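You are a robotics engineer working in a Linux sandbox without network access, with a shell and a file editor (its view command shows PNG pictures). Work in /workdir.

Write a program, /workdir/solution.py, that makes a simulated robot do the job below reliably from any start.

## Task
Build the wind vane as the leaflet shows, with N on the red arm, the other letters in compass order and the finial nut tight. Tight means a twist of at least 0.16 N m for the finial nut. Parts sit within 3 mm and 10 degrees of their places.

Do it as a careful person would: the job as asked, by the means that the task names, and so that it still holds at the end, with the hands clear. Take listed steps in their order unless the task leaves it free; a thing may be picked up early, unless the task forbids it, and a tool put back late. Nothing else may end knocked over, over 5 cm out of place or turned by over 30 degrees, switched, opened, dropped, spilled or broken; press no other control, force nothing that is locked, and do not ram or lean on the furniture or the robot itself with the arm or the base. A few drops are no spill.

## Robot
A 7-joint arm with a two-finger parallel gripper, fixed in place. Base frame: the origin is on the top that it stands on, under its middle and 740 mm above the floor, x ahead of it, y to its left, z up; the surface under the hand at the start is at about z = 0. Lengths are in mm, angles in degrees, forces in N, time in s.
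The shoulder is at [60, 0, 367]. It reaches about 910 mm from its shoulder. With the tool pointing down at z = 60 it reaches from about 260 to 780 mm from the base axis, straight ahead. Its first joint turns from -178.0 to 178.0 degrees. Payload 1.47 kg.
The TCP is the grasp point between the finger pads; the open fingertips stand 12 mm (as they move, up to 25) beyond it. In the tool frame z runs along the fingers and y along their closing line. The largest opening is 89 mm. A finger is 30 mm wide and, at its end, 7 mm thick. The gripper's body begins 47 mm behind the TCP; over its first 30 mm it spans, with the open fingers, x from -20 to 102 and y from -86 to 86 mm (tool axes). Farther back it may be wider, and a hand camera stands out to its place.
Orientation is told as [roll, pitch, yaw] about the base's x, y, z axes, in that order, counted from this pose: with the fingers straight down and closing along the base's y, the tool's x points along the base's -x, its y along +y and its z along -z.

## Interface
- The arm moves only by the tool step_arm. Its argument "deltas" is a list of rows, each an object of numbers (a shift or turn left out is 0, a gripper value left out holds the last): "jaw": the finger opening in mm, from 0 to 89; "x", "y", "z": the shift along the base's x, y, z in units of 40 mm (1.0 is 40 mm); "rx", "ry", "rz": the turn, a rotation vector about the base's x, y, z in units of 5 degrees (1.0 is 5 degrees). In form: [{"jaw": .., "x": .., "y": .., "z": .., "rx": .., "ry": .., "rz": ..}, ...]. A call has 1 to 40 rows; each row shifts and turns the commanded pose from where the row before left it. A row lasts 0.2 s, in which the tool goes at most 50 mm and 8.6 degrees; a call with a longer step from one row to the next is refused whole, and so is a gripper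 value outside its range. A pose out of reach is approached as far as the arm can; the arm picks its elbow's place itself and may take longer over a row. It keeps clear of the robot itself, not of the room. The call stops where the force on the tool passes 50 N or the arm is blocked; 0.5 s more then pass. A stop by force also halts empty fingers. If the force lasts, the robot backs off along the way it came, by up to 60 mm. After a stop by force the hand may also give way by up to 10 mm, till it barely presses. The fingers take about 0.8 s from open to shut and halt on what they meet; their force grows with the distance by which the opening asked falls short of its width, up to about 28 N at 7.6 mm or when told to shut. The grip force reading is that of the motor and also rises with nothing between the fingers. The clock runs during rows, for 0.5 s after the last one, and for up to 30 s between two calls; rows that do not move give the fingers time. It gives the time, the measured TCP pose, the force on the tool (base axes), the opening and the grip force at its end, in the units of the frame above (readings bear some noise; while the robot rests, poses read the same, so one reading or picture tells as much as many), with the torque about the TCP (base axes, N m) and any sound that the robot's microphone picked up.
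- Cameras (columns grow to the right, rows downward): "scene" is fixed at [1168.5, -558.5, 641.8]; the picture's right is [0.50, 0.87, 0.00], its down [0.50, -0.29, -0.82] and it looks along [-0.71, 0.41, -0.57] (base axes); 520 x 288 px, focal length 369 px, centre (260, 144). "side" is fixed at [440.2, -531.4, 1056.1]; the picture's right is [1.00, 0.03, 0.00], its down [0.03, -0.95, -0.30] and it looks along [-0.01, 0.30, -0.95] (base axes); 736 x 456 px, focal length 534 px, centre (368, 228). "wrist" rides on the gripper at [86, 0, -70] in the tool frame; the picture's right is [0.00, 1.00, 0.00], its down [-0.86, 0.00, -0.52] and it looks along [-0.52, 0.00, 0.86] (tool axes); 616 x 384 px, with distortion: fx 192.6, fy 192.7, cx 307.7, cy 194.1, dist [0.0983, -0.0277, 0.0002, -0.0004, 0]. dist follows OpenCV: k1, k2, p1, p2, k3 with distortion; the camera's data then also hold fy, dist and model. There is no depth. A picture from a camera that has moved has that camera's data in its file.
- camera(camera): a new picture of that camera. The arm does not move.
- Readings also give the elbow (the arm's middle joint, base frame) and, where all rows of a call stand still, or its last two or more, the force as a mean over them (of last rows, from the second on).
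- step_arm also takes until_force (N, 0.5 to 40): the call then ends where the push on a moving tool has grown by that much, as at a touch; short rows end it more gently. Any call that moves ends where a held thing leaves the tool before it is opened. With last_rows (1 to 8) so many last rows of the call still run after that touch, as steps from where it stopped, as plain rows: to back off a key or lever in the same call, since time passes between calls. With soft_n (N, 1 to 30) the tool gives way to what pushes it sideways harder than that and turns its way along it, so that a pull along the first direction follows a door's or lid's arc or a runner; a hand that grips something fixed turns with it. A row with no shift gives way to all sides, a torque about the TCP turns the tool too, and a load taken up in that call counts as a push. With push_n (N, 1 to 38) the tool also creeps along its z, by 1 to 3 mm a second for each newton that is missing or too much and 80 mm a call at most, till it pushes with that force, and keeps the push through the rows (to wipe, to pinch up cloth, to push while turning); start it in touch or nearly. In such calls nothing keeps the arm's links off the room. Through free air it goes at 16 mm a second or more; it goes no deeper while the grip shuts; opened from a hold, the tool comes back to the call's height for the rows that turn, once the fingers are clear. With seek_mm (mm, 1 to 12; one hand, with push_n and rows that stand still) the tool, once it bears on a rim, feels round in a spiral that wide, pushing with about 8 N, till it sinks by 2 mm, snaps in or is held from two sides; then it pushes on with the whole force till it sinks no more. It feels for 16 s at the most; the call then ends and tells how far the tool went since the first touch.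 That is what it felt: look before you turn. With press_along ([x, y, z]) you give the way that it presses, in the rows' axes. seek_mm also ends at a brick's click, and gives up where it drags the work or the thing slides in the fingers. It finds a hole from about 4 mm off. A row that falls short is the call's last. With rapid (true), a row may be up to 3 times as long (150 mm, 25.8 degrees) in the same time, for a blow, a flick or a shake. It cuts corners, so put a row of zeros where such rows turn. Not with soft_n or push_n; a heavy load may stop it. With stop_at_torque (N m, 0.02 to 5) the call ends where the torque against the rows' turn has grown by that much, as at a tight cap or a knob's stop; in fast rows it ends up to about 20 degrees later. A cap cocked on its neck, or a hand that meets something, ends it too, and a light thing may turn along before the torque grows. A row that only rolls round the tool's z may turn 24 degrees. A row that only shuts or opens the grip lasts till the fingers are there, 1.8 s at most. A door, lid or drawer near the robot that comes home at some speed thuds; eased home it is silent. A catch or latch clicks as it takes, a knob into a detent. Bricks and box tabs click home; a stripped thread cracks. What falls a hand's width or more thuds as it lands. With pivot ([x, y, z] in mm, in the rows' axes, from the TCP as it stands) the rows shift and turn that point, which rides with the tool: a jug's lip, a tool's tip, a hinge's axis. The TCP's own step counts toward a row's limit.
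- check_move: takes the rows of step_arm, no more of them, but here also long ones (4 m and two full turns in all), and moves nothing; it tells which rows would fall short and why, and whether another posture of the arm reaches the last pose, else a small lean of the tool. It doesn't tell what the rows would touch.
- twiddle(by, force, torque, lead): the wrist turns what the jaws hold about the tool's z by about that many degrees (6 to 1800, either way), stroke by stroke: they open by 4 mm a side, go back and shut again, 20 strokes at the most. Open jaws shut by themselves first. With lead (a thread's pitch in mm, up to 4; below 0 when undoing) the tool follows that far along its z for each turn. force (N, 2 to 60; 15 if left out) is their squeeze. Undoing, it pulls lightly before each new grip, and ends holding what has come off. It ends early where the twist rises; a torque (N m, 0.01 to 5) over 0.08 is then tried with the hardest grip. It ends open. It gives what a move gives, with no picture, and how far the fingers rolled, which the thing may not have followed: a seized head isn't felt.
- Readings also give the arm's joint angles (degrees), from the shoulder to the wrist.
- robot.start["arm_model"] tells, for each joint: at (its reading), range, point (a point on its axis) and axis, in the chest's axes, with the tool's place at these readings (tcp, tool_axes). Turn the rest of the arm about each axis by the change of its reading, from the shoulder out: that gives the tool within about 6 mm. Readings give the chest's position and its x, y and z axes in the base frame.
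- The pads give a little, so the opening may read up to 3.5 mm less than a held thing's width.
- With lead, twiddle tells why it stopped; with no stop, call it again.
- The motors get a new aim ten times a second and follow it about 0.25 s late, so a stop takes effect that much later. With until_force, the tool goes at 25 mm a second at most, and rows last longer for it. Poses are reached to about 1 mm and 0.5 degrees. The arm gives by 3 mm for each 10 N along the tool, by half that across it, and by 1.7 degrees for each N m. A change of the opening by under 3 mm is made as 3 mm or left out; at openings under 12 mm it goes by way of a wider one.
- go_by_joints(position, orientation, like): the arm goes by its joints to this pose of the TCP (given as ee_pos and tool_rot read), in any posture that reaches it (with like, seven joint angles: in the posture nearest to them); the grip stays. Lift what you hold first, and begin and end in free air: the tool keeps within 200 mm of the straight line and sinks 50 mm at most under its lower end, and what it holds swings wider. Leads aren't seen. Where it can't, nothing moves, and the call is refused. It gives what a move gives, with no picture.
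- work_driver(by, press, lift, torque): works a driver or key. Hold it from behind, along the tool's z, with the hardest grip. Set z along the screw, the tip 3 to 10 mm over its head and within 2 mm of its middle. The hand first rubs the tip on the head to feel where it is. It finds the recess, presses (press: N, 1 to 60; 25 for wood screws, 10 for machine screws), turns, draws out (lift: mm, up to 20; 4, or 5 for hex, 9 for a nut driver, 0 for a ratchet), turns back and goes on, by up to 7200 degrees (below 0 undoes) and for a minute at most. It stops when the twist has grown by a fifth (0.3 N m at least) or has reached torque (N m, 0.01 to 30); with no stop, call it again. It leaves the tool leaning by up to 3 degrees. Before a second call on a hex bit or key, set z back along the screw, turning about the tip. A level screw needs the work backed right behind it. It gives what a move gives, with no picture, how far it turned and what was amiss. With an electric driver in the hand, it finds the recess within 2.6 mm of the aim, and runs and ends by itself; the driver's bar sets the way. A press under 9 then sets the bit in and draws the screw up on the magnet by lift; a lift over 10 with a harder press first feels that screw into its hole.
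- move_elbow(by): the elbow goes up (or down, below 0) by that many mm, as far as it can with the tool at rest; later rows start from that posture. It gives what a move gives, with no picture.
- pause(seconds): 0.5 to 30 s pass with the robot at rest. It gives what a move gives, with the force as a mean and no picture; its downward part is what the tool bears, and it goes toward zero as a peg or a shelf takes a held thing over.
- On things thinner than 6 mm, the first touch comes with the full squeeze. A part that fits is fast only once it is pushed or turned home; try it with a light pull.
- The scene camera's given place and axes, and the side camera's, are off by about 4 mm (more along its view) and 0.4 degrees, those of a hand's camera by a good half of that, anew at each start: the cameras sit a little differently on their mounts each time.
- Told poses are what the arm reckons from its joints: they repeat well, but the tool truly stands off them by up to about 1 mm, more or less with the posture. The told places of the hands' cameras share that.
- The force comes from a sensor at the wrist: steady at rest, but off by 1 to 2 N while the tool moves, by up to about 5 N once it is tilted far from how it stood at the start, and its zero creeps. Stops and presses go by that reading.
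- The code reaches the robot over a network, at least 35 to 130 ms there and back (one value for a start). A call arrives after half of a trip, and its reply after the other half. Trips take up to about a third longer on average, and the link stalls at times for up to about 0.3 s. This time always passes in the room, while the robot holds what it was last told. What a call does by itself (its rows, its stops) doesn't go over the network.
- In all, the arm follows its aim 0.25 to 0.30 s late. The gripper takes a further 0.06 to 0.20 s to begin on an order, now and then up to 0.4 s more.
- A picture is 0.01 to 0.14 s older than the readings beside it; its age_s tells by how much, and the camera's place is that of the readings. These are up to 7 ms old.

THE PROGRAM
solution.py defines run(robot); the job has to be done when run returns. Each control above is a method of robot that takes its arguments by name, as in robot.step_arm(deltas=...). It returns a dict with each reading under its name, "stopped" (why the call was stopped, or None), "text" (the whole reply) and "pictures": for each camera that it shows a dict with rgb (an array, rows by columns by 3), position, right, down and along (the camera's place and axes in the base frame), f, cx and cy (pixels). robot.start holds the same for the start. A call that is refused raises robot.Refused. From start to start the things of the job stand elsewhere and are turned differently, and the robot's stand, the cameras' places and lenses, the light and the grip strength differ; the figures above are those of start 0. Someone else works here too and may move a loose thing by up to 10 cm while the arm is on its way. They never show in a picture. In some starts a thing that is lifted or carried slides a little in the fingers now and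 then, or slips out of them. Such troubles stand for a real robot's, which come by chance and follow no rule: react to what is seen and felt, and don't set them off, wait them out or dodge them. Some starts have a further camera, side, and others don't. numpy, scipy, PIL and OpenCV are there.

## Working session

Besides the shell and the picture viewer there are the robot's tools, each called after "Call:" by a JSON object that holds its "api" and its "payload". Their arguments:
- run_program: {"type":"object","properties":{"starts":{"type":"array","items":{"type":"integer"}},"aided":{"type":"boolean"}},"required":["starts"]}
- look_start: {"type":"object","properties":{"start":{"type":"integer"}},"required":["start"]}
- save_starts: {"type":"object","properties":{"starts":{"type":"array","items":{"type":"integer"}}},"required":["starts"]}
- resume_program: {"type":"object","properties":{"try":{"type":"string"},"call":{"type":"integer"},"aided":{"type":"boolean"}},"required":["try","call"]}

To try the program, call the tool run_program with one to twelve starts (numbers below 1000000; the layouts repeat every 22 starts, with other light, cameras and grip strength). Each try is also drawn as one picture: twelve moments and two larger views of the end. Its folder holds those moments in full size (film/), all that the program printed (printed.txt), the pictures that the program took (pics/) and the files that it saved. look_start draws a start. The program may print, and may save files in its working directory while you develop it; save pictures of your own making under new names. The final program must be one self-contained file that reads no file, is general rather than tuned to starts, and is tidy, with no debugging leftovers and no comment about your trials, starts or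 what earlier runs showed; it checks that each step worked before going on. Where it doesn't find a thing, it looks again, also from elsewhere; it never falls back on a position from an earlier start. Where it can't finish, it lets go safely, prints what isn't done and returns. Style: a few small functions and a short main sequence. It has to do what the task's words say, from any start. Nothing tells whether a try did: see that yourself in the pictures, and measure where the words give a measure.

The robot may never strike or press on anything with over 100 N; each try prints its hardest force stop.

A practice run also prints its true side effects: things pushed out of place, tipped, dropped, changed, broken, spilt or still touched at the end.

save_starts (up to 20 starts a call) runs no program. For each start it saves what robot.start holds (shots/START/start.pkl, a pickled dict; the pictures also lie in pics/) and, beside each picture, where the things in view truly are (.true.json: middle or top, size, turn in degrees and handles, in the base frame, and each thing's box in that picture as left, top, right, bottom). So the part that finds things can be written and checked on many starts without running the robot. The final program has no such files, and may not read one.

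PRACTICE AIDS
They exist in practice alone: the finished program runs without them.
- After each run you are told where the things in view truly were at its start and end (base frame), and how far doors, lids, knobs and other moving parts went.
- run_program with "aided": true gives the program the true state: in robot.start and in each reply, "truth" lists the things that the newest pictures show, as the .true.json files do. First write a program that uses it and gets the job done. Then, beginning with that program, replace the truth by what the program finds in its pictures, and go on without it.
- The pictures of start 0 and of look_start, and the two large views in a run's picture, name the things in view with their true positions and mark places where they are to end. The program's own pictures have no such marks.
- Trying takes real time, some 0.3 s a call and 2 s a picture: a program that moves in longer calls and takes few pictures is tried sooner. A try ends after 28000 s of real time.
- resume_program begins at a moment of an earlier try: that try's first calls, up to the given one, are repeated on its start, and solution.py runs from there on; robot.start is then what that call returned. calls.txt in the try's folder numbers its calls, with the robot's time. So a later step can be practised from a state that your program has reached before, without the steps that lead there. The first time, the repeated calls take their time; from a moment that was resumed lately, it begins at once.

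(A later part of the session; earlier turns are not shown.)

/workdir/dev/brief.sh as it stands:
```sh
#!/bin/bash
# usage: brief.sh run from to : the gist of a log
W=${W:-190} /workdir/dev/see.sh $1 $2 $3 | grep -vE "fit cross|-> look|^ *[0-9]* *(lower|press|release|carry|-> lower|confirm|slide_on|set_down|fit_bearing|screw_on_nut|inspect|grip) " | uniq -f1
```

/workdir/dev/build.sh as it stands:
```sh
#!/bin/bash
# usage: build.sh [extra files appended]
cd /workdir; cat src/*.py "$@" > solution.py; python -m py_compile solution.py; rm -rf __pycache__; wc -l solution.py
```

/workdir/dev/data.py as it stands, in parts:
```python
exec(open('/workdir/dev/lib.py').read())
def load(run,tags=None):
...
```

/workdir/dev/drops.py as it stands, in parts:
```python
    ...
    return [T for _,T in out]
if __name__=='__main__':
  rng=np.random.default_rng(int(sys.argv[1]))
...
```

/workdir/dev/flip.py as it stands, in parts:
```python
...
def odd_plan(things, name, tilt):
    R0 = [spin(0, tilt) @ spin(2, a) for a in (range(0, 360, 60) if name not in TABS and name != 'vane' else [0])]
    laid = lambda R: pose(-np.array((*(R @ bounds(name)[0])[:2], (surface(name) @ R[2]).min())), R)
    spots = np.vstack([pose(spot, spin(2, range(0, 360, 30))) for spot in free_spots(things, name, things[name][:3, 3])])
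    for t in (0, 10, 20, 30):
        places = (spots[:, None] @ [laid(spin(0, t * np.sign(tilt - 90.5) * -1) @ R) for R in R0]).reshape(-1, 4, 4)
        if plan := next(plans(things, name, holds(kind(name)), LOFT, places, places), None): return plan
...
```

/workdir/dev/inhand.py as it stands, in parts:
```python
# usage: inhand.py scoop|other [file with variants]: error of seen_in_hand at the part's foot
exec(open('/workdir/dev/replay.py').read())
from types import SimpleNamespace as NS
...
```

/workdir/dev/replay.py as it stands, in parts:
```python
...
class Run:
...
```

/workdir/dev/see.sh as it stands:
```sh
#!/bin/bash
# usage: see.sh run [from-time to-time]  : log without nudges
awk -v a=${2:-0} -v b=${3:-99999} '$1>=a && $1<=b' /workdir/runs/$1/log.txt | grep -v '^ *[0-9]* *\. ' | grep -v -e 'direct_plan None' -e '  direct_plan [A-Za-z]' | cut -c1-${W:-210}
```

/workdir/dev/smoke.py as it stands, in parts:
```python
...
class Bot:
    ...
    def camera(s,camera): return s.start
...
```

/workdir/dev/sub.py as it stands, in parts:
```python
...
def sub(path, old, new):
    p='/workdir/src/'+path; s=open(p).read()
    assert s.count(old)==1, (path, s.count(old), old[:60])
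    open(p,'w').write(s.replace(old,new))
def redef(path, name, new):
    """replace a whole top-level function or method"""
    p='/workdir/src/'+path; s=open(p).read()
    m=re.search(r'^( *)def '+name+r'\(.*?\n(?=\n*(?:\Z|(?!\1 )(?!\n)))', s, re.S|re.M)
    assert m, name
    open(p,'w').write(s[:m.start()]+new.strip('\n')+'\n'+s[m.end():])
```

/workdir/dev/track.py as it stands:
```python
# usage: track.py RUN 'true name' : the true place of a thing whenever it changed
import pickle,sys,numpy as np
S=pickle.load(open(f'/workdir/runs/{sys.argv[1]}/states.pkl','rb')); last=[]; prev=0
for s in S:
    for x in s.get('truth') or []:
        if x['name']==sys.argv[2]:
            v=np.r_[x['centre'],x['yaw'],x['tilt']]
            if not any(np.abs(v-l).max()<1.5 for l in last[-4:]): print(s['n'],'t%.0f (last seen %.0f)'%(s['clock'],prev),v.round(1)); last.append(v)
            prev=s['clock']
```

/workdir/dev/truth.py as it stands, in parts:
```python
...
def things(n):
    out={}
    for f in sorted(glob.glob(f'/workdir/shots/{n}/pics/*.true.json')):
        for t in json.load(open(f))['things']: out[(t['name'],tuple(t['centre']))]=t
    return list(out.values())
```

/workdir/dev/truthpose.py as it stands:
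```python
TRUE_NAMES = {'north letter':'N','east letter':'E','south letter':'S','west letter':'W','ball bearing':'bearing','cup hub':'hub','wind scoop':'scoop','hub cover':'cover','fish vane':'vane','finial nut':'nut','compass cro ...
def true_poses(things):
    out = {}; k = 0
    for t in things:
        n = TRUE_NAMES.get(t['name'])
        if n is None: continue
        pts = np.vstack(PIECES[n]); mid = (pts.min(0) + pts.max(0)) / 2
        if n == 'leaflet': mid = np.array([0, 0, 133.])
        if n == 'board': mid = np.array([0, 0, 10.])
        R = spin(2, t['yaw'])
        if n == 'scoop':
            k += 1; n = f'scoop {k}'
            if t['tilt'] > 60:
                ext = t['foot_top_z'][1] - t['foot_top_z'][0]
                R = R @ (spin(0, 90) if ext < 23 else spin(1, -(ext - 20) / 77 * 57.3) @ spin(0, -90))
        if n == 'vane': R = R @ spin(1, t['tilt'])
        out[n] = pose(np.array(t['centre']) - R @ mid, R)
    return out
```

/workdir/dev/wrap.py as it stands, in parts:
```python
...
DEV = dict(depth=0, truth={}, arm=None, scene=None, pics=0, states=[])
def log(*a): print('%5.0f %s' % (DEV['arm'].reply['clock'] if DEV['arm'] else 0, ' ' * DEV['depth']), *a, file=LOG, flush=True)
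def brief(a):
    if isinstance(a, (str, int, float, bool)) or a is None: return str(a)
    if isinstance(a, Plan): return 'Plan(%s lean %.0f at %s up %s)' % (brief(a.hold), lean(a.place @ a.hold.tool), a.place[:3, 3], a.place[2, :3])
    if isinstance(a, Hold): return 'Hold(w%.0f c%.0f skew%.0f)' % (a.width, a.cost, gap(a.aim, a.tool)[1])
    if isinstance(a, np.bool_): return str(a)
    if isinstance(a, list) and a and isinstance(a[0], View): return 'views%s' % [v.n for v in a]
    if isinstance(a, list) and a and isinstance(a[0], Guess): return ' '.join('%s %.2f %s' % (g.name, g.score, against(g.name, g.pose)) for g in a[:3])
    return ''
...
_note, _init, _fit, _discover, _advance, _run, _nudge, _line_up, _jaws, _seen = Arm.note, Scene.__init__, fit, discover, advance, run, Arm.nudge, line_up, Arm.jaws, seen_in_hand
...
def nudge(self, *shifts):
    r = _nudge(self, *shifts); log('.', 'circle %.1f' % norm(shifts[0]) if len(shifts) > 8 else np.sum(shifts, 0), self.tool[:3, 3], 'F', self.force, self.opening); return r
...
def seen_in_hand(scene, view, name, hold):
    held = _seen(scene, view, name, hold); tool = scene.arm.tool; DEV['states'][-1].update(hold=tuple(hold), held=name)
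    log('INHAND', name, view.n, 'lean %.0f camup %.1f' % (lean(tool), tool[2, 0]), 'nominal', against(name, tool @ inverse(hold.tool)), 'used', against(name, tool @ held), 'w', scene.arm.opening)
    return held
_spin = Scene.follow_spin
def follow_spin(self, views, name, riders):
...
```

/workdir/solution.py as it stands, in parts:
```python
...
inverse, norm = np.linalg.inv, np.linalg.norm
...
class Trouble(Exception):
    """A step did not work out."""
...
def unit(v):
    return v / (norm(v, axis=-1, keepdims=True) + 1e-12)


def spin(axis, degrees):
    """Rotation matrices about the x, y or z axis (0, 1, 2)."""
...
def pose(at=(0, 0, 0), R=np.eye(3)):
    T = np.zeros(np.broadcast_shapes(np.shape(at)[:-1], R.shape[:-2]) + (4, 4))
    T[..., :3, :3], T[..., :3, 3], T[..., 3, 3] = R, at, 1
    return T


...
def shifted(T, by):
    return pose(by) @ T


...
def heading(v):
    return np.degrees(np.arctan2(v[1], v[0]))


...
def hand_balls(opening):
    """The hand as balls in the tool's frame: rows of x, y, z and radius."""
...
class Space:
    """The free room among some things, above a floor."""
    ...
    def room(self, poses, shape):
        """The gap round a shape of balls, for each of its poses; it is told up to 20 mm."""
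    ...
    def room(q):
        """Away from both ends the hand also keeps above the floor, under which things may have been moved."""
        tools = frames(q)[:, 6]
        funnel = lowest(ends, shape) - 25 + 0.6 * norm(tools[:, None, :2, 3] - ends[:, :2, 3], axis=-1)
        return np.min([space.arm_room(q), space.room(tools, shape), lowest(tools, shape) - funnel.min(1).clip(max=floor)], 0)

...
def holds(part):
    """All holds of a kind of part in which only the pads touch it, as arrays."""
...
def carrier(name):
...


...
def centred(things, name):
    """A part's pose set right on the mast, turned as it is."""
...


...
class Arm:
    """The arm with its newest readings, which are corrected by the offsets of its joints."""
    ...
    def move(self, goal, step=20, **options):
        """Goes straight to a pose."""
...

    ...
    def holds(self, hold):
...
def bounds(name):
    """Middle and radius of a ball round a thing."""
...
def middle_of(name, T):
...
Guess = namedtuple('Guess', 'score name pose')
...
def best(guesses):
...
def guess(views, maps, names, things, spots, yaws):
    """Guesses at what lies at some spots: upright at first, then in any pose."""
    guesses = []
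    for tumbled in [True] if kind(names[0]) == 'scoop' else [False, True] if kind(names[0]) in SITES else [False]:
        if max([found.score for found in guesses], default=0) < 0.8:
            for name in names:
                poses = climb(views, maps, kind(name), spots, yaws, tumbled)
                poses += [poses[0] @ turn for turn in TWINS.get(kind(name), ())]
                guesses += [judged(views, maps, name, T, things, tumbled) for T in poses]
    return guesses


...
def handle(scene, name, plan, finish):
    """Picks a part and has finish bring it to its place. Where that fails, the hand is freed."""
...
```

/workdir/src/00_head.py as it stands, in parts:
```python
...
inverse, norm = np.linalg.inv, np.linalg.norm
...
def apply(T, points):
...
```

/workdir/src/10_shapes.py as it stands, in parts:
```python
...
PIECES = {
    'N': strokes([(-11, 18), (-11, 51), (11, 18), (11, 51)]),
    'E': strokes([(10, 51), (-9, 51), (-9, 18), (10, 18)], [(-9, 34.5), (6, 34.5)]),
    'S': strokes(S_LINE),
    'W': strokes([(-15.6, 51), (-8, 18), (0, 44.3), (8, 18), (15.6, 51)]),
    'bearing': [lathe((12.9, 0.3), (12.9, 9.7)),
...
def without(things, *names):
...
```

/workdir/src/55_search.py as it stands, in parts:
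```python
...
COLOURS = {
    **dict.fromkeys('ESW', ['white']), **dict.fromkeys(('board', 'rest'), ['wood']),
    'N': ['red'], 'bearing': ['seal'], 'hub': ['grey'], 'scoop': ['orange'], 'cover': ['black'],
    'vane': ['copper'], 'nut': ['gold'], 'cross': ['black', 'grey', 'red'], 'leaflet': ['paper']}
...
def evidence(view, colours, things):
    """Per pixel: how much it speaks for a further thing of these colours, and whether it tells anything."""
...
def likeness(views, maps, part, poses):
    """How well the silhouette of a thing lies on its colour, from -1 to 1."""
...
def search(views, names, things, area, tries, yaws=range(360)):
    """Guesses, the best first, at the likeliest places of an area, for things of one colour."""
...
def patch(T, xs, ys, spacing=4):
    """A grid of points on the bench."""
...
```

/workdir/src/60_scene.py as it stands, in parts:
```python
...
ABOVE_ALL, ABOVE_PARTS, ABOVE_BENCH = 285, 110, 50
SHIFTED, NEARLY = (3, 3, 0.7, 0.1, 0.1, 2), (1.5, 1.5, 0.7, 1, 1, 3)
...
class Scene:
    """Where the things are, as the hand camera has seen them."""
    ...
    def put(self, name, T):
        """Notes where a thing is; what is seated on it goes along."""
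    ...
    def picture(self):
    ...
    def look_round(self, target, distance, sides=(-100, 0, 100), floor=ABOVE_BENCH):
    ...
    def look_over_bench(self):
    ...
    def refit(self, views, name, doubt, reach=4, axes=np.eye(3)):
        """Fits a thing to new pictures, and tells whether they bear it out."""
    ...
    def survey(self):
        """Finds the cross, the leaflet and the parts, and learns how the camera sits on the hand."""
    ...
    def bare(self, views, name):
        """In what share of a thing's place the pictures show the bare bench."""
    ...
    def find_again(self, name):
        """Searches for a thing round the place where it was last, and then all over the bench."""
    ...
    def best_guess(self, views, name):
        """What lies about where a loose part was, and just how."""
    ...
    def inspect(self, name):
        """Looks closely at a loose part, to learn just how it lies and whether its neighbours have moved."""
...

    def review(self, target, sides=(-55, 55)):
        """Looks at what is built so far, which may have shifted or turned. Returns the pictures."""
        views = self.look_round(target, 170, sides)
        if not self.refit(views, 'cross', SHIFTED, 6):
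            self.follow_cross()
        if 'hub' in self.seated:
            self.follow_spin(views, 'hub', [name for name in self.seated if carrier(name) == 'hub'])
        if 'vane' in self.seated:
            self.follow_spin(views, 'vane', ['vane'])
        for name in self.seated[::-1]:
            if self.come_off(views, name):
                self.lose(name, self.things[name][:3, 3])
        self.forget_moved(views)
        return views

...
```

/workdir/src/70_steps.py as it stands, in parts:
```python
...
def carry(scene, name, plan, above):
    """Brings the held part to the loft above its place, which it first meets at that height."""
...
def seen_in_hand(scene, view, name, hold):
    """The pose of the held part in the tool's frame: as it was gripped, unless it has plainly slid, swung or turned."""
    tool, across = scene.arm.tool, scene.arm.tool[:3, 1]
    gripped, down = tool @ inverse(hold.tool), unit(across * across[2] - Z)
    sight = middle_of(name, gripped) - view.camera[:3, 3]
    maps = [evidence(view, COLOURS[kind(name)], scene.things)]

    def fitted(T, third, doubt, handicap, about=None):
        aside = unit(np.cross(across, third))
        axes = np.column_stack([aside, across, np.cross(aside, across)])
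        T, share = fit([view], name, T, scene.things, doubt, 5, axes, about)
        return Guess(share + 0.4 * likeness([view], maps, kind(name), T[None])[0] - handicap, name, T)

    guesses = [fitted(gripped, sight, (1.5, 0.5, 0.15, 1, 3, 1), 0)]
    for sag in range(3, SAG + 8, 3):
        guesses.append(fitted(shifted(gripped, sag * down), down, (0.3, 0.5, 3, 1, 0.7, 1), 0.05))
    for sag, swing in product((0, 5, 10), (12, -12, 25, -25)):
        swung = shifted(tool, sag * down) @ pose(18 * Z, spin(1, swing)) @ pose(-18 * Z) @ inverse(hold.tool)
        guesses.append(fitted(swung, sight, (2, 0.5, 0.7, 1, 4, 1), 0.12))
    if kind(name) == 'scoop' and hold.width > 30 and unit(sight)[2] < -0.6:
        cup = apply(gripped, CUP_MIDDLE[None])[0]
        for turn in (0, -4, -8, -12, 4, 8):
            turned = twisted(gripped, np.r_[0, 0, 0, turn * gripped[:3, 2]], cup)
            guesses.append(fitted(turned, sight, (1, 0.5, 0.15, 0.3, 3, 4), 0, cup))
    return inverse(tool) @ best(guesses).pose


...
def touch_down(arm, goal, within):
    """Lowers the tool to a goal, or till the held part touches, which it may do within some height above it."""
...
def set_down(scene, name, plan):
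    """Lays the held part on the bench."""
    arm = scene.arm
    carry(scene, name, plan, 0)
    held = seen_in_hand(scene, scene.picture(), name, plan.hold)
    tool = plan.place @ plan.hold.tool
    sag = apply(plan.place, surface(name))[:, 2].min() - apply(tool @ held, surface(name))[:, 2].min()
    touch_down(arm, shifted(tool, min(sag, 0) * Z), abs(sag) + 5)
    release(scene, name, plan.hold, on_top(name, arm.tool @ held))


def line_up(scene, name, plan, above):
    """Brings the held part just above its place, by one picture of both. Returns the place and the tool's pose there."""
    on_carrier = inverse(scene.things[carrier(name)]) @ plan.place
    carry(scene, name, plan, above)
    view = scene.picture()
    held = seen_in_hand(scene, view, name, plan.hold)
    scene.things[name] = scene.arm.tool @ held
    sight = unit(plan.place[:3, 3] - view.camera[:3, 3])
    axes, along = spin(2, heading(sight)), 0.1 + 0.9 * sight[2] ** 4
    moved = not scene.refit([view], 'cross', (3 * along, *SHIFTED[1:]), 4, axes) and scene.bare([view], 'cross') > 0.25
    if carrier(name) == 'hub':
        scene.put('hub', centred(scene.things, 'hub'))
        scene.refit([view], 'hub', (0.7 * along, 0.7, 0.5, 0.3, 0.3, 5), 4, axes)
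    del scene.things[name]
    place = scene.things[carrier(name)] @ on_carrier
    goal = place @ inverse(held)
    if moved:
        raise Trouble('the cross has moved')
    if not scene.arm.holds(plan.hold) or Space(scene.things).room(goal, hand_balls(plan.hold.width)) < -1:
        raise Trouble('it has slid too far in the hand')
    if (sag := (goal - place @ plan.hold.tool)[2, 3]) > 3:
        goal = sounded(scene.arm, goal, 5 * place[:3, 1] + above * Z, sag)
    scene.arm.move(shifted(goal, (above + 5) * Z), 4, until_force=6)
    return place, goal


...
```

```bash
cd /workdir && for r in 67 72 73; do t=$(grep "!! advance it is not where" runs/037_start$r/log.txt | head -1 | awk '{print $1}'); echo == $r; W=170 dev/brief.sh 037_start$r $((t-45)) $((t+75)) | grep -v "spin hub\|fit [NEWS]\|direct_plan\|shut" | head -12;  python dev/track.py 037_start$r 'cup hub' 2>&1 | cut -c1-100 | awk -v t=$t '{x=substr($2,2)+0; if (x>t-120 && x<t+100) print}'; done
```

```text
== 67
    0  survey
   10   -> search cross 0.72 err[ 0.4 -3.6 -1.2][-0. -0. -0.] cross 0.67 err[ 0.3 -3.6 -1.1][-0.  0. 90.] cross 0.50 err[  89.4 -359.2   -0. ][   0.    0. -156.] 1s
   61   CAL err[-0.4 -0.4 -0.5][ 0.  0. -0.] [-0.  1. -2. -0.  1. -0. -1.] [ 0.1 -0.9 -3.4] [ 0.1  0.2 -0.1] clarity 0.96
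   64   fit leaflet [1, 2, 3, 4, 5, 6, 7, 8, 9, 10, 11, 12, 13, 14, 15, 16] share 0.71 moved [-0.5  2.5  1.5] [ 0.1 -0.2  0.3] err[-1.9 -1.   1.2][-0. -0.  0.]
   64   -> search board 0.94 err[-0.4  0.2 -0.2][-0. -0. -0.] board 0.90 err[-0.5  0.2 -0.3][ -0.   0. 180.] board 0.89 err[-0.6  0.7 -0.2][ 0.  0. -0.] 3s
   64   -> search rest 0.98 err[-0.1 -0.5 -0.5][-0.  0.  0.] rest 0.98 err[-0.2 -0.5 -0.5][-0.  0.  0.] rest 0.95 err[ 0.2 -0.4 -0.6][  -0.   -0. -180.] 2s
   64   -> search N 0.91 err[-0.3 -1.3 -0.4][0. 0. 0.] N 0.81 err[-0.3 -1.3 -0.4][  -0.    0. -180.] N -0.02 err[  0.4 -91.8  -0.1][  0.  -0. 115.] 3s
   64   -> search vane 0.90 err[-2.1  0.3 -0.1][ 1.  1. -0.] vane 0.90 err[-2.1  0.3 -0.1][ 1.  1. -0.] vane 0.90 err[-2.1  0.3 -0.1][ 1.  1. -0.] 8s
   64   -> search nut 0.99 err[-0.3  0.2  0. ]0.0 nut 0.98 err[-0.3  0.2  0.1]0.0 nut 0.98 err[-0.3  0.2  0. ]0.0 4s
   64   -> search scoop 0.90 err[-1.5  0.3 -1.9][-1.  2.  1.] scoop 0.90 err[-1.5  0.2 -1.9][-2.  2.  1.] scoop 0.89 err[-0.8 -0.5 -1.7][2. 3. 0.] 7s
   64   -> search W 0.98 err[-0.5 -0.8 -0.5][ 0. -0. -0.] E 0.97 err[-1.4 -0.9 -0.7][ 0.  0. -0.] S 0.96 err[ 0.2 -0.9 -0.9][-0. -0.  1.] 10s
   64   -> search hub 0.81 err[-0.9 -1.6 -0.4][0. 1.] hub 0.81 err[-0.9 -1.6 -0.4][0. 1.] hub 0.78 err[-0.9 -1.6 -0.5][0. 1.] 12s
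1 t7 (last seen 0) [ 814.  -30.   11. -111.    0.]
== 72
 1053     fit hub [81, 82] share 0.46 moved [ 0.  -0.1 -0.3] [ 0.8 -0.   0.1] err[-0.   0.1 -0.2][ 1. -1.]
 1053  advance scoop 1
 1075    -> search scoop 0.49 err[ 0.9 -0.  -0.9][-0. -2. -0.] scoop 0.49 err[ 0.9 -0.  -0.9][-0. -2. -0.] scoop 0.31 err[9.1 3.3 8.8][-89. 151.  25.] 1s
 1075    fit scoop 3 [83, 84, 85] share 0.57 moved [-0.   0.2  0.7] [-0.5  0.5 -1.1] err[ 1.  -0.3 -0.4][-2.  1. -0.]
 1075    fit nut [83, 84, 85] share 0.62 moved [-0.6  0.2  0.2] [-0.2 -0.4  0.7] err[0.6 0.2 0.6]0.0
 1075    fit cover [83, 84, 85] share 0.64 moved [-0.2  0.   0.5] [-0.4  0.4  0.7] err[ 0.5 -0.3  0.8]1.0
 1082    fit scoop 1 [86] share 0.15 moved [-0.2  0.8  0.1] [-0.4 -0.1  2.6] err[ 0.9  0.7 -0.9][-1. -3.  2.]
 1082   !! grip it is not where it was
 1082  !! advance it is not where it was
 1082  advance scoop 1
 1102    -> search scoop 0.85 err[ 0.4 -0.4 -0.4][-3.  2. -0.] scoop 0.83 err[ 0.7 -0.4 -1.2][ 0. -3. -0.] scoop 0.50 err[5.  1.8 0.4][ 38. -64. -11.] 1s
 1102    fit scoop 3 [87, 88, 89] share 0.56 moved [ 0.1 -0.1  0. ] [-0.   0.6 -0.2] err[ 1.1 -0.5 -0.4][-2.  1. -0.]
80 t965 (last seen 947) [ 343. -222.  195.  -45.    1.]
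81 t1042 (last seen 965) [ 343. -223.   71.  -45.    0.]
92 t1161 (last seen 1125) [ 342. -222.   71.  -47.    0.]
== 73
  954    INHAND hub 77 lean 60 camup 0.9 nominal err[-0.4 -0.2 -0.6][90.  2.] used err[-0.5 -0.  -0.8][91.  3.] w 54.0
  980  advance hub
  997    -> search hub 0.36 err[ 2.4 -0.2 -0.9][82. 49.] hub 0.35 err[2.4 0.1 0. ][80.  2.] hub 0.32 err[ 1.6 -2.2  1. ][102.  15.] 1s
  997    lose hub
  997   !! inspect it is not where it was
  997  !! advance it is not where it was
  997  advance hub
  997   find_on_cross hub
 1011   -> find_on_cross False 2s
 1011   find_again hub
 1029    -> search hub 0.61 err[0.4 0.1 0.1][89. -0.] hub 0.60 err[0.4 0.2 0.1][90. -2.] hub 0.60 err[0.4 0.1 0.1][90. -2.] 3s
 1029    discovered hub err[0.4 0.1 0.1][89. -0.] |
72 t893 (last seen 878) [ 349. -195.   47.  180.  179.]
77 t954 (last seen 893) [ 350. -195.   63.   88.   91.]
78 t988 (last seen 954) [ 350. -200.   26.   90.   90.]
90 t1070 (last seen 1050) [469. 166. 194. -75.   1.]
```

```bash
cd /workdir && t=$(grep "!! advance it does not go on" runs/037_start76/log.txt | head -1 | awk '{print $1}'); W=190 dev/see.sh 037_start76 $((t-330)) $((t+10)) | grep -v "fit cross\|-> look\|  lower" | head -48; t=$(grep "!! advance it slipped" runs/037_start76/log.txt | head -1 | awk '{print $1}'); W=190 dev/brief.sh 037_start76 $((t-60)) $((t)) | head -20; grep -h -B3 -A1 "sounded" runs/037_*/log.txt | grep "INHAND" | cut -c1-170
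```

```text
 1167    -> search scoop 0.88 err[-0.1  0.  -0.9][-1. -2. -0.] scoop 0.64 err[ 0.9  1.  -2.3][ 15. -12.   0.] scoop 0.54 err[-0.  -2.3  3.7][-42.  18.   6.] 1s
 1167    fit scoop 3 [93, 94, 95] share 0.65 moved [ 0.1  0.1 -0.1] [-1.  -0.9  0.5] err[ 0.  -0.5 -1. ][ 26. -15.   1.]
 1167    fit vane [93, 94, 95] share 0.67 moved [-0.4 -0.7 -0. ] [-0.5 -0.8  0.4] err[ 1.3 -0.   0.1][-1. -2.  0.]
 1167   -> direct_plan Plan(Hold(w36 c44 skew0) lean 71 at [445.7 116.8  67.7] up [0. 0. 1.]) 2s
 1167   grip scoop 1 Hold(w36 c44 skew0)
 1174    fit scoop 1 [96] share 0.62 moved [ 1.1  0.8 -0.5] [-0.6 -0.2 -0.5] err[ 0.9  0.8 -1.3][-2. -1. -1.]
 1178    shut 34.4 F [ 1.6 -0.5  2.2] lean 19
 1181   slide_on scoop 1 Plan(Hold(w36 c44 skew0) lean 71 at [445.7 116.8  67.7] up [0. 0. 1.])
 1181    carry scoop 1 Plan(Hold(w36 c44 skew0) lean 71 at [445.7 116.8  67.7] up [0. 0. 1.]) 11.5
 1192    INHAND scoop 1 97 lean 70 camup 0.9 nominal err[0.1 0.7 1.7][-0. -0.  2.] used err[ 2.1  3.2 -4.7][-4. -2.  2.] w 33.6
 1192    fit hub [97] share 0.00 moved [0. 0. 0.] [0. 0. 0.] err[-0.5 -0.5  0.2][ 0. -1.]
 1192    sounded 4.620173181175829
 1212     -> lower True 0s
 1230    -> lower False 0s
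 1248    -> lower False 0s
 1265    -> lower False 0s
 1269    carry scoop 1 Plan(Hold(w36 c44 skew0) lean 70 at [445.1 116.6  68.2] up [ 0. -0.  1.]) 11.5
 1270    INHAND scoop 1 98 lean 70 camup 0.9 nominal err[-0.3  1.2  1.6][-0.  0.  2.] used err[ 1.8  4.1 -4.7][-3. -2.  3.] w 33.6
 1270    fit hub [98] share 0.00 moved [0. 0. 0.] [0. 0. 0.] err[ 0.6 -0.7  0.5][ 0. -1.]
 1270    sounded 4.529628882092695
 1291     -> lower True 0s
 1310    -> lower False 0s
 1328    -> lower False 0s
 1346    -> lower False 0s
 1350    carry scoop 1 Plan(Hold(w36 c44 skew0) lean 70 at [445.3 116.5  68.5] up [ 0. -0.  1.]) 11.5
 1351    INHAND scoop 1 99 lean 70 camup 0.9 nominal err[-0.2  0.5  1.2][-0.  0.  3.] used err[ 2.1  3.3 -5. ][-3. -3.  3.] w 33.6
 1351    fit hub [99] share 0.00 moved [0. 0. 0.] [0. 0. 0.] err[ 0.8 -2.2  0.5][ 0. -4.]
 1351    sounded 4.61202513146084
 1372     -> lower True 0s
 1393    -> lower False 0s
 1411    -> lower False 0s
 1428    -> lower False 0s
 1432   !! slide_on it does not go on
 1432   let_go scoop 1 Hold(w36 c44 skew0)
 1433    parking_plan scoop 1 Hold(w36 c44 skew0)
 1433    -> parking_plan Plan(Hold(w36 c44 skew0) lean 20 at [413.8 336.4  12.1] up [ 0. -1.  0.]) 0s
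 1433    set_down scoop 1 Plan(Hold(w36 c44 skew0) lean 20 at [413.8 336.4  12.1] up [ 0. -1.  0.])
 1433     carry scoop 1 Plan(Hold(w36 c44 skew0) lean 20 at [413.8 336.4  12.1] up [ 0. -1.  0.]) 0
 1444     INHAND scoop 1 100 lean 20 camup -0.3 nominal err[ 2.3 -0.9 -1. ][ 2. -3. -7.] used err[ 2.2 -1.1 -1.4][-2. -3. -6.] w 33.6
 1464     -> lower True 0s
 1464     release scoop 1 Hold(w36 c44 skew0)
 1482   spin hub [ 0.1 -0.2  7. ] err[ 0.7 -0.8 -0.6][0. 1.] yaw on cross -114
 1482  !! advance it does not go on
 1482  advance scoop 1
 1482   inspect scoop 1
 2059  advance cover
 2071    -> search cover 0.91 err[0.  0.1 0.3]0.0 cover 0.89 err[0.  0.1 0.3]0.0 cover 0.89 err[0.  0.1 0.3]0.0 0s
 2071    fit vane [149, 150, 151] share 0.54 moved [0.1 0.9 0.6] [ 0.4  0.6 -0.3] err[1.4 0.9 0.7][-0. -1. -0.]
 2071   -> direct_plan Plan(Hold(w19 c0 skew0) lean 0 at [432.7 130.3  81.8] up [-0. -0.  1.]) 2s
 2077    fit cover [152] share 0.59 moved [-0.7 -0.1 -0.6] [ 0.2 -0.1  0. ] err[-0.6  0.  -0.3]0.0
 2082    shut 18.4 F [ 0.2 -0.1  0.2] lean 0
 2085   STOP stopped in row 4: the held thing left the tool; the commanded pose is now the measured one [ 395.7 -150.7   74.6] [0.2 0.3 0.1] 0.0
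 2085    !! carry it slipped out
 2085   !! slide_on it slipped out
 2085   let_go cover Hold(w19 c0 skew0)
 2087    lose cover
 2102   spin hub [-0.2  0.1  0.8] err[ 0.4 -0.5  0. ][0. 0.] yaw on cross -121
 2102  !! advance it slipped out
 2102  advance cover
 2102   find_on_cross cover
  277    INHAND N 31 lean 0 camup 0.0 nominal err[-0.8 -1.1  4.1][ 0.  0. -0.] used err[-0.6 -1.1 -0.8][-0.  0.  0.] w 4.8
  492    INHAND W 46 lean 0 camup -0.0 nominal err[-1.5 -1.  20.1][  0.   0. 180.] used err[-1.2 -0.9 -1. ][  -0.   -0. -180.] w 4.8
 1203    INHAND scoop 1 97 lean 60 camup 0.9 nominal err[ 0.8 -2.8 -0.4][ 0.  0. -2.] used err[ 0.3 -0.9 -1.2][-10.  -2.   0.] w 35.6
  568    INHAND S 61 lean 0 camup 0.0 nominal err[ 0.7 -0.2  5.2][-0.  0.  0.] used err[ 0.1  0.2 -0.2][-1. -0. -1.] w 5.1
 1192    INHAND scoop 1 97 lean 70 camup 0.9 nominal err[0.1 0.7 1.7][-0. -0.  2.] used err[ 2.1  3.2 -4.7][-4. -2.  2.] w 33.6
 1270    INHAND scoop 1 98 lean 70 camup 0.9 nominal err[-0.3  1.2  1.6][-0.  0.  2.] used err[ 1.8  4.1 -4.7][-3. -2.  3.] w 33.6
 1351    INHAND scoop 1 99 lean 70 camup 0.9 nominal err[-0.2  0.5  1.2][-0.  0.  3.] used err[ 2.1  3.3 -5. ][-3. -3.  3.] w 33.6
```

```bash
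cd /workdir && cat > /tmp/e3.py <<'EOF'
import sys; sys.path.insert(0,'/workdir/dev')
from sub import sub, redef
redef('70_steps.py','sounded','''
def sounded(arm, guesses, rim):
    """A picture tells poorly how far a part has slid down, so it is set on a rim. Returns its pose in the tool's frame."""
    arm.move(shifted(rim @ inverse(best(guesses).pose), 5 * Z), 4, until_force=6)
    depth = (arm.tool @ guesses[0].pose - rim)[2, 3] + 2
    touch_down(arm, shifted(arm.tool, -depth * Z), depth)
    misses = [(rim - arm.tool @ found.pose)[2, 3] - 0.5 for found in guesses]
    felt = [Guess(score - 0.04 * abs(miss), name, held @ pose(miss * (arm.tool @ held)[2, :3]))
            for (score, name, held), miss in zip(guesses, misses)]
    arm.nudge(2 * Z, 2 * Z)
    return best(felt).pose
''')
sub('70_steps.py','''    """The pose of the held part in the tool's frame: as it was gripped, unless it has plainly slid, swung or turned."""''',
 '''    """Guesses at the held part's pose in the tool's frame: first as it was gripped, and then slid, swung or turned."""''')
sub('70_steps.py',"T[None])[0] - handicap, name, T)","T[None])[0] - handicap, name, inverse(tool) @ T)")
sub('70_steps.py',"    return inverse(tool) @ best(guesses).pose\n","    return guesses\n")
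sub('70_steps.py',"    held = seen_in_hand(scene, scene.picture(), name, plan.hold)\n","    held = best(seen_in_hand(scene, scene.picture(), name, plan.hold)).pose\n")
redef('70_steps.py','line_up','''
def line_up(scene, name, plan, above):
    """Brings the held part just above its place, by one picture of both. Returns the place and the tool's pose there."""
    arm, on_carrier = scene.arm, inverse(scene.things[carrier(name)]) @ plan.place
    carry(scene, name, plan, above)
    view = scene.picture()
    guesses = seen_in_hand(scene, view, name, plan.hold)
    held = best(guesses).pose
    scene.follow_carrier(view, name, arm.tool @ held, plan.place)
    place = scene.things[carrier(name)] @ on_carrier
    if (place @ inverse(held) - place @ plan.hold.tool)[2, 3] > 3:
        held = sounded(arm, guesses, place @ pose((0, 5, above)))
    goal = place @ inverse(held)
    if not arm.holds(plan.hold) or Space(scene.things).room(goal, hand_balls(plan.hold.width)) < -1:
        raise Trouble('it has slid too far in the hand')
    arm.move(shifted(goal, (above + 5) * Z), 4, until_force=6)
    return place, goal
''')
sub('60_scene.py','''    def review(self, target''','''    def follow_carrier(self, view, name, T, place):
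        """Fits what is to carry the held part, which is at pose T, to one picture; a level one tells little of depth."""
        sight = unit(place[:3, 3] - view.camera[:3, 3])
        axes, along = spin(2, heading(sight)), 0.1 + 0.9 * sight[2] ** 4
        self.things[name] = T
        moved = not self.refit([view], 'cross', (3 * along, *SHIFTED[1:]), 4, axes) and self.bare([view], 'cross') > 0.25
        if carrier(name) == 'hub':
            self.put('hub', centred(self.things, 'hub'))
            self.refit([view], 'hub', (0.7 * along, 0.7, 0.5, 0.3, 0.3, 5), 4, axes)
        del self.things[name]
        if moved:
            raise Trouble('the cross has moved')

    def review(self, target''')
EOF
python /tmp/e3.py; python - <<'EOF'
p='/workdir/dev/wrap.py'; s=open(p).read()
s=s.replace("    held = _seen(scene, view, name, hold); tool","    guesses = _seen(scene, view, name, hold); held = best(guesses).pose; tool").replace("'w', scene.arm.opening)\n    return held","'w', scene.arm.opening)\n    return guesses")
s=s.replace("_spin = Scene.follow_spin","""_sounded = sounded
def sounded(arm, guesses, rim):
    held = _sounded(arm, guesses, rim); log('FELT', 'nominal', (arm.tool @ guesses[0].pose)[:3, 3] - (arm.tool @ held)[:3, 3], 'seen', (arm.tool @ best(guesses).pose)[:3, 3] - (arm.tool @ held)[:3, 3]); return held
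_spin = Scene.follow_spin""")
open(p,'w').write(s)
EOF
cat > dev/tumble.py <<'EOF'


def _run(robot):
    scene = Scene(Arm(robot)); DEV['scene'] = scene; scene.survey()
    for name, tilts in {'cover': [125, 180, 125], 'hub': [90, 180, 90], 'nut': [90], 'E': [100], 'bearing': [90]}.items():
        for tilt in tilts:
            try:
                if name in scene.things or scene.find_again(name):
                    scene.inspect(name)
                    if plan := odd_plan(scene.things, name, tilt):
                        handle(scene, name, plan, set_down)
                        middle = middle_of(name, scene.things[name])
                        log('SHOT', name, tilt, brief(scene.look_round(middle, 150 + bounds(name)[1] / 3)), brief(scene.look_round(middle, 260, floor=ABOVE_PARTS)))
            except Trouble as e: log('TROUBLE', name, e)
    log('OVER', brief(scene.look_over_bench()))
EOF
dev/build.sh dev/truthpose.py dev/wrap.py dev/flip.py dev/tumble.py; cat dev/smoke.py | head -30; head -20 dev/data.py
```

```text
1963 solution.py
# runs the start of solution.py against a kinematic stand-in that replays pictures; only catches plain errors
import pickle,sys,os; os.chdir('/tmp')
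exec(open('/workdir/solution.py').read())
class Bot:
    class Refused(Exception): pass
    def __init__(s): s.start=pickle.load(open('/workdir/shots/0/start.pkl','rb')); s.r=dict(s.start,stopped=None); s.n=0; s.start['stopped']=None
    def step_arm(s,**k): return s.r
    def go_by_joints(s,position,orientation,like):
        s.n+=1
        if s.n>40: raise SystemExit('smoke ok')
        s.r=dict(s.r,ee_pos=position,tool_rot=orientation,**{'joint angles':like}); return s.r
    def camera(s,camera): return s.start
run(Bot())
exec(open('/workdir/dev/lib.py').read())
def load(run,tags=None):
    D=pickle.load(open(f'/workdir/runs/{run}/pics.pkl','rb'))
    D['pics']=[p for p in D['pics'] if tags is None or p['tag'].split()[0] in (*tags,'cross','survey','low')]
    for p in D['pics']: p['view']=View(p['pic'],p['tool'],p['opening'])
    return D
def draw(view,items,things={},size=(300,300),focus=None,gamma=.7,pad=1.15,dots=True):
    name,T=focus or items[0]
    uv=view.project(apply(T,np.vstack(PIECES[kind(name)]))); lo,hi=uv.min(0),uv.max(0)
    z=min(np.array(size)/((hi-lo)*pad+6)); o=(lo+hi)/2-np.array(size)/2/z
    im=cv2.warpAffine(np.uint8(255*(view.rgb.clip(0,255)/255)**gamma),np.array([[z,0,-o[0]*z],[0,z,-o[1]*z]]),size,flags=cv2.INTER_CUBIC)
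    for name,T in items if dots else []:
        for p in (view.project(apply(T,view.outline(name,T,things)[:,0]))-o)*z:
            cv2.circle(im,tuple((p*16).astype(int).tolist()),14,(255,0,255),-1,cv2.LINE_AA,4)
    return im
def sheet(ims,n,path='/tmp/a.png'):
    ims=list(ims)
    while len(ims)%n: ims.append(0*ims[0])
    save(path,np.vstack([np.hstack(ims[i:i+n]) for i in range(0,len(ims),n)]))
RUNS=['023_start%d'%n for n in (22,24,33,38,39,41,32)]
```

Call:
{"api": "run_program", "payload": {"starts": [72,73,67,76], "aided": true}}

```text
start 72: the program ran to its end; ended at 859 s after 517 calls; force stops 0; side effects: none; picture: runs/038_start72/film.png
truly, at the start (base frame, mm): north letter middle [46.0, -178.0, 27.0], turned -127.0 degrees; east letter middle [189.0, -40.0, 27.0], turned -161.0 degrees; south letter middle [192.0, -377.0, 27.0], turned -49.0 degrees; west letter middle [259.0, 65.0, 27.0], turned 51.0 degrees; ball bearing middle [488.0, -129.0, 5.0], turned -50.0 degrees; cup hub middle [403.0, -41.0, 11.0], turned 58.0 degrees; wind scoop middle [573.0, -427.0, 9.0], turned 43.0 degrees; wind scoop middle [652.0, -416.0, 9.0], turned 106.0 degrees; wind scoop middle [446.0, -359.0, 14.0], turned 121.0 degrees; hub cover middle [730.0, -331.0, 15.0], turned -134.0 degrees; fish vane middle [355.0, -445.0, 20.0], turned 124.0 degrees; finial nut middle [614.0, -348.0, 14.0], turned 87.0 degrees; leaflet middle [619.0, -29.0, 133.0], turned -49.0 degrees; compass cross middle [343.0, -223.0, 73.0], turned -45.0 degrees
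truly, at the end (base frame, mm): north letter middle [46.0, -178.0, 27.0], turned -127.0 degrees; east letter middle [534.0, -232.0, 7.0], turned 0.0 degrees; south letter middle [192.0, -377.0, 27.0], turned -49.0 degrees; west letter middle [259.0, 65.0, 27.0], turned 51.0 degrees; ball bearing middle [488.0, -129.0, 5.0], turned -50.0 degrees; cup hub middle [371.0, -51.0, 26.0], turned 29.0 degrees; wind scoop middle [573.0, -427.0, 9.0], turned 43.0 degrees; wind scoop middle [652.0, -416.0, 9.0], turned 106.0 degrees; wind scoop middle [446.0, -359.0, 14.0], turned 121.0 degrees; hub cover middle [503.0, -598.0, 17.0], turned 33.0 degrees; fish vane middle [355.0, -445.0, 20.0], turned 124.0 degrees; finial nut middle [619.0, -288.0, 14.0], turned -61.0 degrees; cup board middle [488.0, -413.0, 10.0], turned -45.0 degrees; compass cross middle [343.0, -223.0, 73.0], turned -45.0 degrees; vane rest middle [223.0, -343.0, 12.0], turned -45.0 degrees; leaflet middle [619.0, -29.0, 133.0], turned -49.0 degrees

start 73: the program ran to its end; ended at 795 s after 486 calls; force stops 0; side effects: none; picture: runs/038_start73/film.png
truly, at the start (base frame, mm): north letter middle [255.0, 147.0, 27.0], turned -179.0 degrees; east letter middle [376.0, 298.0, 27.0], turned -79.0 degrees; south letter middle [452.0, -27.0, 27.0], turned -43.0 degrees; west letter middle [404.0, -86.0, 27.0], turned -59.0 degrees; ball bearing middle [316.0, 101.0, 5.0], turned 65.0 degrees; cup hub middle [291.0, -44.0, 11.0], turned 121.0 degrees; wind scoop middle [598.0, 444.0, 9.0], turned 59.0 degrees; wind scoop middle [655.0, 388.0, 14.0], turned 61.0 degrees; wind scoop middle [695.0, 138.0, 9.0], turned 129.0 degrees; hub cover middle [541.0, 601.0, 15.0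], turned -54.0 degrees; fish vane middle [585.0, 52.0, 32.0], turned 45.0 degrees; finial nut middle [550.0, 464.0, 14.0], turned -75.0 degrees; vane rest middle [584.0, 52.0, 12.0], turned 45.0 degrees; compass cross middle [470.0, 166.0, 73.0], turned 45.0 degrees
truly, at the end (base frame, mm): north letter middle [255.0, 147.0, 27.0], turned -179.0 degrees; east letter middle [464.0, 343.0, 7.0], turned 60.0 degrees; south letter middle [452.0, -27.0, 27.0], turned -43.0 degrees; west letter middle [404.0, -86.0, 27.0], turned -59.0 degrees; ball bearing middle [316.0, 101.0, 5.0], turned 65.0 degrees; cup hub middle [267.0, -286.0, 26.0], turned -89.0 degrees; wind scoop middle [598.0, 444.0, 9.0], turned 59.0 degrees; wind scoop middle [655.0, 388.0, 14.0], turned 61.0 degrees; wind scoop middle [695.0, 138.0, 9.0], turned 129.0 degrees; hub cover middle [353.0, -192.0, 16.0], turned 75.0 degrees; fish vane middle [585.0, 52.0, 32.0], turned 45.0 degrees; finial nut middle [550.0, 464.0, 14.0], turned -75.0 degrees; cup board middle [656.0, 302.0, 10.0], turned 40.0 degrees; vane rest middle [584.0, 52.0, 12.0], turned 45.0 degrees; compass cross middle [470.0, 166.0, 73.0], turned 45.0 degrees

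start 67: the program ran to its end; ended at 907 s after 557 calls; force stops 0; side effects: none; picture: runs/038_start67/film.png
truly, at the start (base frame, mm): north letter middle [690.0, -62.0, 27.0], turned -101.0 degrees; east letter middle [568.0, -313.0, 27.0], turned -72.0 degrees; south letter middle [627.0, -71.0, 27.0], turned 129.0 degrees; west letter middle [681.0, 4.0, 27.0], turned -71.0 degrees; ball bearing middle [683.0, -153.0, 5.0], turned -101.0 degrees; cup hub middle [814.0, -30.0, 11.0], turned -111.0 degrees; wind scoop middle [91.0, -219.0, 9.0], turned -30.0 degrees; wind scoop middle [282.0, -76.0, 9.0], turned 78.0 degrees; wind scoop middle [152.0, -312.0, 9.0], turned 19.0 degrees; hub cover middle [305.0, -311.0, 15.0], turned -92.0 degrees; fish vane middle [294.0, 24.0, 25.0], turned -177.0 degrees; finial nut middle [159.0, -244.0, 14.0], turned -176.0 degrees; vane rest middle [460.0, 33.0, 12.0], turned -177.0 degrees; compass cross middle [450.0, -135.0, 73.0], turned -180.0 degrees; cup board middle [205.0, -115.0, 10.0], turned -180.0 degrees
truly, at the end (base frame, mm): north letter middle [690.0, -62.0, 27.0], turned -101.0 degrees; east letter middle [6.0, -303.0, 7.0], turned -120.0 degrees; south letter middle [627.0, -71.0, 27.0], turned 129.0 degrees; west letter middle [681.0, 4.0, 27.0], turned -71.0 degrees; ball bearing middle [683.0, -153.0, 5.0], turned -101.0 degrees; cup hub middle [351.0, -284.0, 26.0], turned 31.0 degrees; wind scoop middle [91.0, -219.0, 9.0], turned -30.0 degrees; wind scoop middle [282.0, -76.0, 9.0], turned 78.0 degrees; wind scoop middle [152.0, -312.0, 9.0], turned 19.0 degrees; hub cover middle [608.0, -223.0, 16.0], turned 149.0 degrees; fish vane middle [294.0, 24.0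, 25.0], turned -177.0 degrees; finial nut middle [248.0, -283.0, 14.0], turned 60.0 degrees; vane rest middle [460.0, 33.0, 12.0], turned -177.0 degrees; compass cross middle [450.0, -135.0, 73.0], turned -180.0 degrees; cup board middle [205.0, -115.0, 10.0], turned -180.0 degrees

start 76: the program ran to its end; ended at 757 s after 478 calls; force stops 0; side effects: none; picture: runs/038_start76/film.png
truly, at the start (base frame, mm): north letter middle [255.0, 88.0, 27.0], turned 129.0 degrees; east letter middle [225.0, -198.0, 27.0], turned -131.0 degrees; south letter middle [328.0, -178.0, 27.0], turned -84.0 degrees; west letter middle [267.0, -102.0, 27.0], turned -2.0 degrees; ball bearing middle [368.0, 292.0, 5.0], turned -109.0 degrees; cup hub middle [423.0, -139.0, 11.0], turned 134.0 degrees; wind scoop middle [541.0, 257.0, 12.0], turned -62.0 degrees; wind scoop middle [614.0, 145.0, 9.0], turned 139.0 degrees; wind scoop middle [576.0, 515.0, 9.0], turned 10.0 degrees; hub cover middle [493.0, 400.0, 15.0], turned 86.0 degrees; fish vane middle [544.0, -9.0, 32.0], turned 35.0 degrees; finial nut middle [743.0, 359.0, 14.0], turned 60.0 degrees; compass cross middle [435.0, 131.0, 73.0], turned 45.0 degrees; cup board middle [596.0, 291.0, 10.0], turned 39.0 degrees; vane rest middle [543.0, -10.0, 12.0], turned 35.0 degrees; leaflet middle [250.0, 431.0, 133.0], turned 38.0 degrees
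truly, at the end (base frame, mm): north letter middle [255.0, 88.0, 27.0], turned 129.0 degrees; east letter middle [414.0, -130.0, 7.0], turned 1.0 degrees; south letter middle [328.0, -178.0, 27.0], turned -84.0 degrees; west letter middle [267.0, -102.0, 27.0], turned -2.0 degrees; ball bearing middle [368.0, 292.0, 5.0], turned -109.0 degrees; cup hub middle [231.0, -322.0, 26.0], turned 90.0 degrees; wind scoop middle [541.0, 257.0, 12.0], turned -62.0 degrees; wind scoop middle [614.0, 145.0, 9.0], turned 139.0 degrees; wind scoop middle [576.0, 515.0, 9.0], turned 10.0 degrees; hub cover middle [359.0, -49.0, 16.0], turned -140.0 degrees; fish vane middle [544.0, -9.0, 32.0], turned 35.0 degrees; finial nut middle [425.0, 364.0, 14.0], turned 0.0 degrees; cup board middle [596.0, 291.0, 10.0], turned 39.0 degrees; vane rest middle [543.0, -10.0, 12.0], turned 35.0 degrees; compass cross middle [435.0, 131.0, 73.0], turned 45.0 degrees
```

```bash
cd /workdir; ls runs/038_start72/pics | wc -l; grep -h "TROUBLE" runs/038_*/log.txt | head; cat > dev/tumbled.py <<'EOF'
# best_guess on the close and mid pictures of tumbled parts
exec(open('/workdir/dev/replay.py').read())
import re
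np.set_printoptions(precision=1,suppress=True,linewidth=200)
def shots(runs):
    for run in runs:
        R=Run(run)
        for m in re.finditer(r'SHOT (\w+) (\d+) views\[(.*?)\] views\[(.*?)\]',open(R.dir+'/log.txt').read()):
            yield R,run,m.group(1),int(m.group(2)),*[[int(x) for x in m.group(k).split(',')] for k in (3,4)]
def true_of(R,ns,name):
    for n in ns:
        for t in R.by[n]['truth'] or []:
            if name in true_poses([t]): return t
if __name__=='__main__':
  if len(sys.argv)>2: exec(open(sys.argv[2]).read())
  for R,run,name,tilt,near,mid in shots(['038_start'+x for x in sys.argv[1].split(',')]):
    t=true_of(R,near+mid,name); out=[]
    st=R.by[near[0]]; sc=Scene.__new__(Scene); sc.things=dict(st['things']); sc.seated=[]
    for ns in (near,mid):
        views=[R.view(n) for n in ns]; others=without(sc.things,name)
        g=sc.best_guess(views,name) if ns is near else search(views,[name],others,patch(pose(middle_of(name,sc.things[name])),(-80,80),(-80,80)),1)[0]
        maps=[evidence(v,COLOURS[name],others) for v in views]
        P=apply(g.pose,np.vstack(PIECES[name])); 
        out.append('%s %.2f (col %.2f) tilt %3.0f low %4.1f err %.1f'%(g.name,g.score,likeness(views,maps,name,g.pose[None])[0],np.degrees(np.arccos(g.pose[2,2].clip(-1,1))),P[:,2].min(),norm(middle_of(name,g.pose)-t['centre']) if t else -1))
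    print(run[9:],near[0],name,'true tilt',t and t.get('tilt'),'|',*out,flush=True)
EOF
export OMP_NUM_THREADS=1; (python dev/tumbled.py 72,73 > /tmp/l0.txt 2>&1 & python dev/tumbled.py 67,76 > /tmp/l1.txt 2>&1; wait); cat /tmp/l0.txt /tmp/l1.txt | cut -c1-150
```

```text
220
  517  TROUBLE hub it is not where it was
  498  TROUBLE hub it is not where it was
  572  TROUBLE hub it is not where it was
  402  TROUBLE hub it is not where it was
72 22 cover true tilt 125 | cover 0.59 (col 0.34) tilt 124 low -0.7 err 1.2 cover 0.55 (col 0.23) tilt 125 low  0.2 err 1.2
72 33 cover true tilt None | cover 0.78 (col 0.51) tilt 179 low -1.0 err -1.0 cover 0.76 (col 0.42) tilt 178 low -1.4 err -1.0
72 44 cover true tilt 124 | cover 0.65 (col 0.47) tilt 123 low -1.0 err 1.5 cover 0.68 (col 0.41) tilt 122 low -1.5 err 1.8
72 55 hub true tilt 90 | hub 0.53 (col 0.41) tilt  90 low -1.5 err 1.1 hub 0.50 (col 0.38) tilt  90 low -2.1 err 1.7
72 70 hub true tilt 90 | hub 0.59 (col 0.46) tilt  90 low -1.3 err 1.2 hub 0.65 (col 0.57) tilt  91 low -1.5 err 1.0
72 81 nut true tilt 90 | nut 0.89 (col 0.84) tilt  89 low -0.2 err 1.2 nut 0.80 (col 0.81) tilt  89 low  0.1 err 1.2
72 92 E true tilt 100 | E 0.94 (col 0.87) tilt 100 low  0.2 err 1.3 E 0.90 (col 0.88) tilt  99 low  0.2 err 1.3
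73 23 cover true tilt 125 | cover 0.57 (col 0.25) tilt 124 low -0.2 err 0.4 cover 0.71 (col 0.50) tilt 125 low -0.4 err 0.3
73 34 cover true tilt None | cover 0.88 (col 0.82) tilt 180 low -0.6 err -1.0 cover 0.91 (col 0.80) tilt 178 low -0.9 err -1.0
73 45 cover true tilt 125 | cover 0.74 (col 0.46) tilt 125 low -0.6 err 0.6 cover 0.65 (col 0.44) tilt 125 low -0.5 err 0.5
73 56 hub true tilt 90 | hub 0.19 (col -0.06) tilt  89 low -0.7 err 5.2 hub 0.27 (col 0.19) tilt 104 low -0.5 err 8.5
73 98 E true tilt 100 | E 0.97 (col 0.82) tilt  99 low -0.3 err 0.8 E 0.84 (col 0.78) tilt 100 low -0.4 err 1.1
67 22 cover true tilt 125 | cover 0.75 (col 0.59) tilt 124 low -0.8 err 0.7 cover 0.71 (col 0.49) tilt 125 low -0.8 err 0.6
67 33 cover true tilt 180 | cover 0.76 (col 0.49) tilt 178 low -0.7 err 1.1 cover 0.81 (col 0.56) tilt 180 low -0.7 err 1.5
67 44 cover true tilt 125 | cover 0.70 (col 0.42) tilt 125 low -0.0 err 1.6 cover 0.70 (col 0.36) tilt 124 low -0.6 err 1.7
67 55 hub true tilt 90 | hub 0.59 (col 0.72) tilt  91 low -1.5 err 1.7 hub 0.61 (col 0.56) tilt  91 low -1.7 err 1.7
67 66 hub true tilt 180 | hub 0.83 (col 0.81) tilt 180 low -1.0 err 1.1 hub 0.62 (col 0.78) tilt   0 low 12.4 err 12.7
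67 77 hub true tilt 90 | hub 0.62 (col 0.58) tilt  90 low -1.4 err 0.7 hub 0.63 (col 0.61) tilt  90 low -1.3 err 1.0
67 88 nut true tilt 90 | nut 0.84 (col 0.84) tilt  89 low -0.9 err 1.2 nut 0.78 (col 0.77) tilt  89 low -1.2 err 1.1
67 99 E true tilt 100 | E 0.94 (col 0.84) tilt 100 low -0.3 err 0.8 E 0.99 (col 0.86) tilt 100 low -0.3 err 0.7
76 22 cover true tilt 124 | cover 0.73 (col 0.60) tilt 124 low -0.5 err 1.0 cover 0.74 (col 0.65) tilt 123 low -0.6 err 0.9
76 33 cover true tilt 180 | cover 0.83 (col 0.78) tilt 179 low -0.7 err 0.7 cover 0.87 (col 0.81) tilt 179 low -1.1 err 1.1
76 44 cover true tilt 125 | cover 0.67 (col 0.54) tilt 124 low -0.9 err 0.8 cover 0.63 (col 0.40) tilt 124 low -0.1 err 0.9
76 62 hub true tilt 90 | hub 0.64 (col 0.62) tilt  89 low -1.0 err 0.5 hub 0.59 (col 0.56) tilt  89 low -0.3 err 1.1
76 73 nut true tilt 90 | nut 0.92 (col 0.88) tilt  88 low -0.6 err 0.2 nut 0.81 (col 0.82) tilt  89 low -0.2 err 0.6
76 84 E true tilt 100 | E 1.04 (col 0.91) tilt 100 low  0.1 err 0.5 E 0.99 (col 0.93) tilt  99 low  0.4 err 1.1
```

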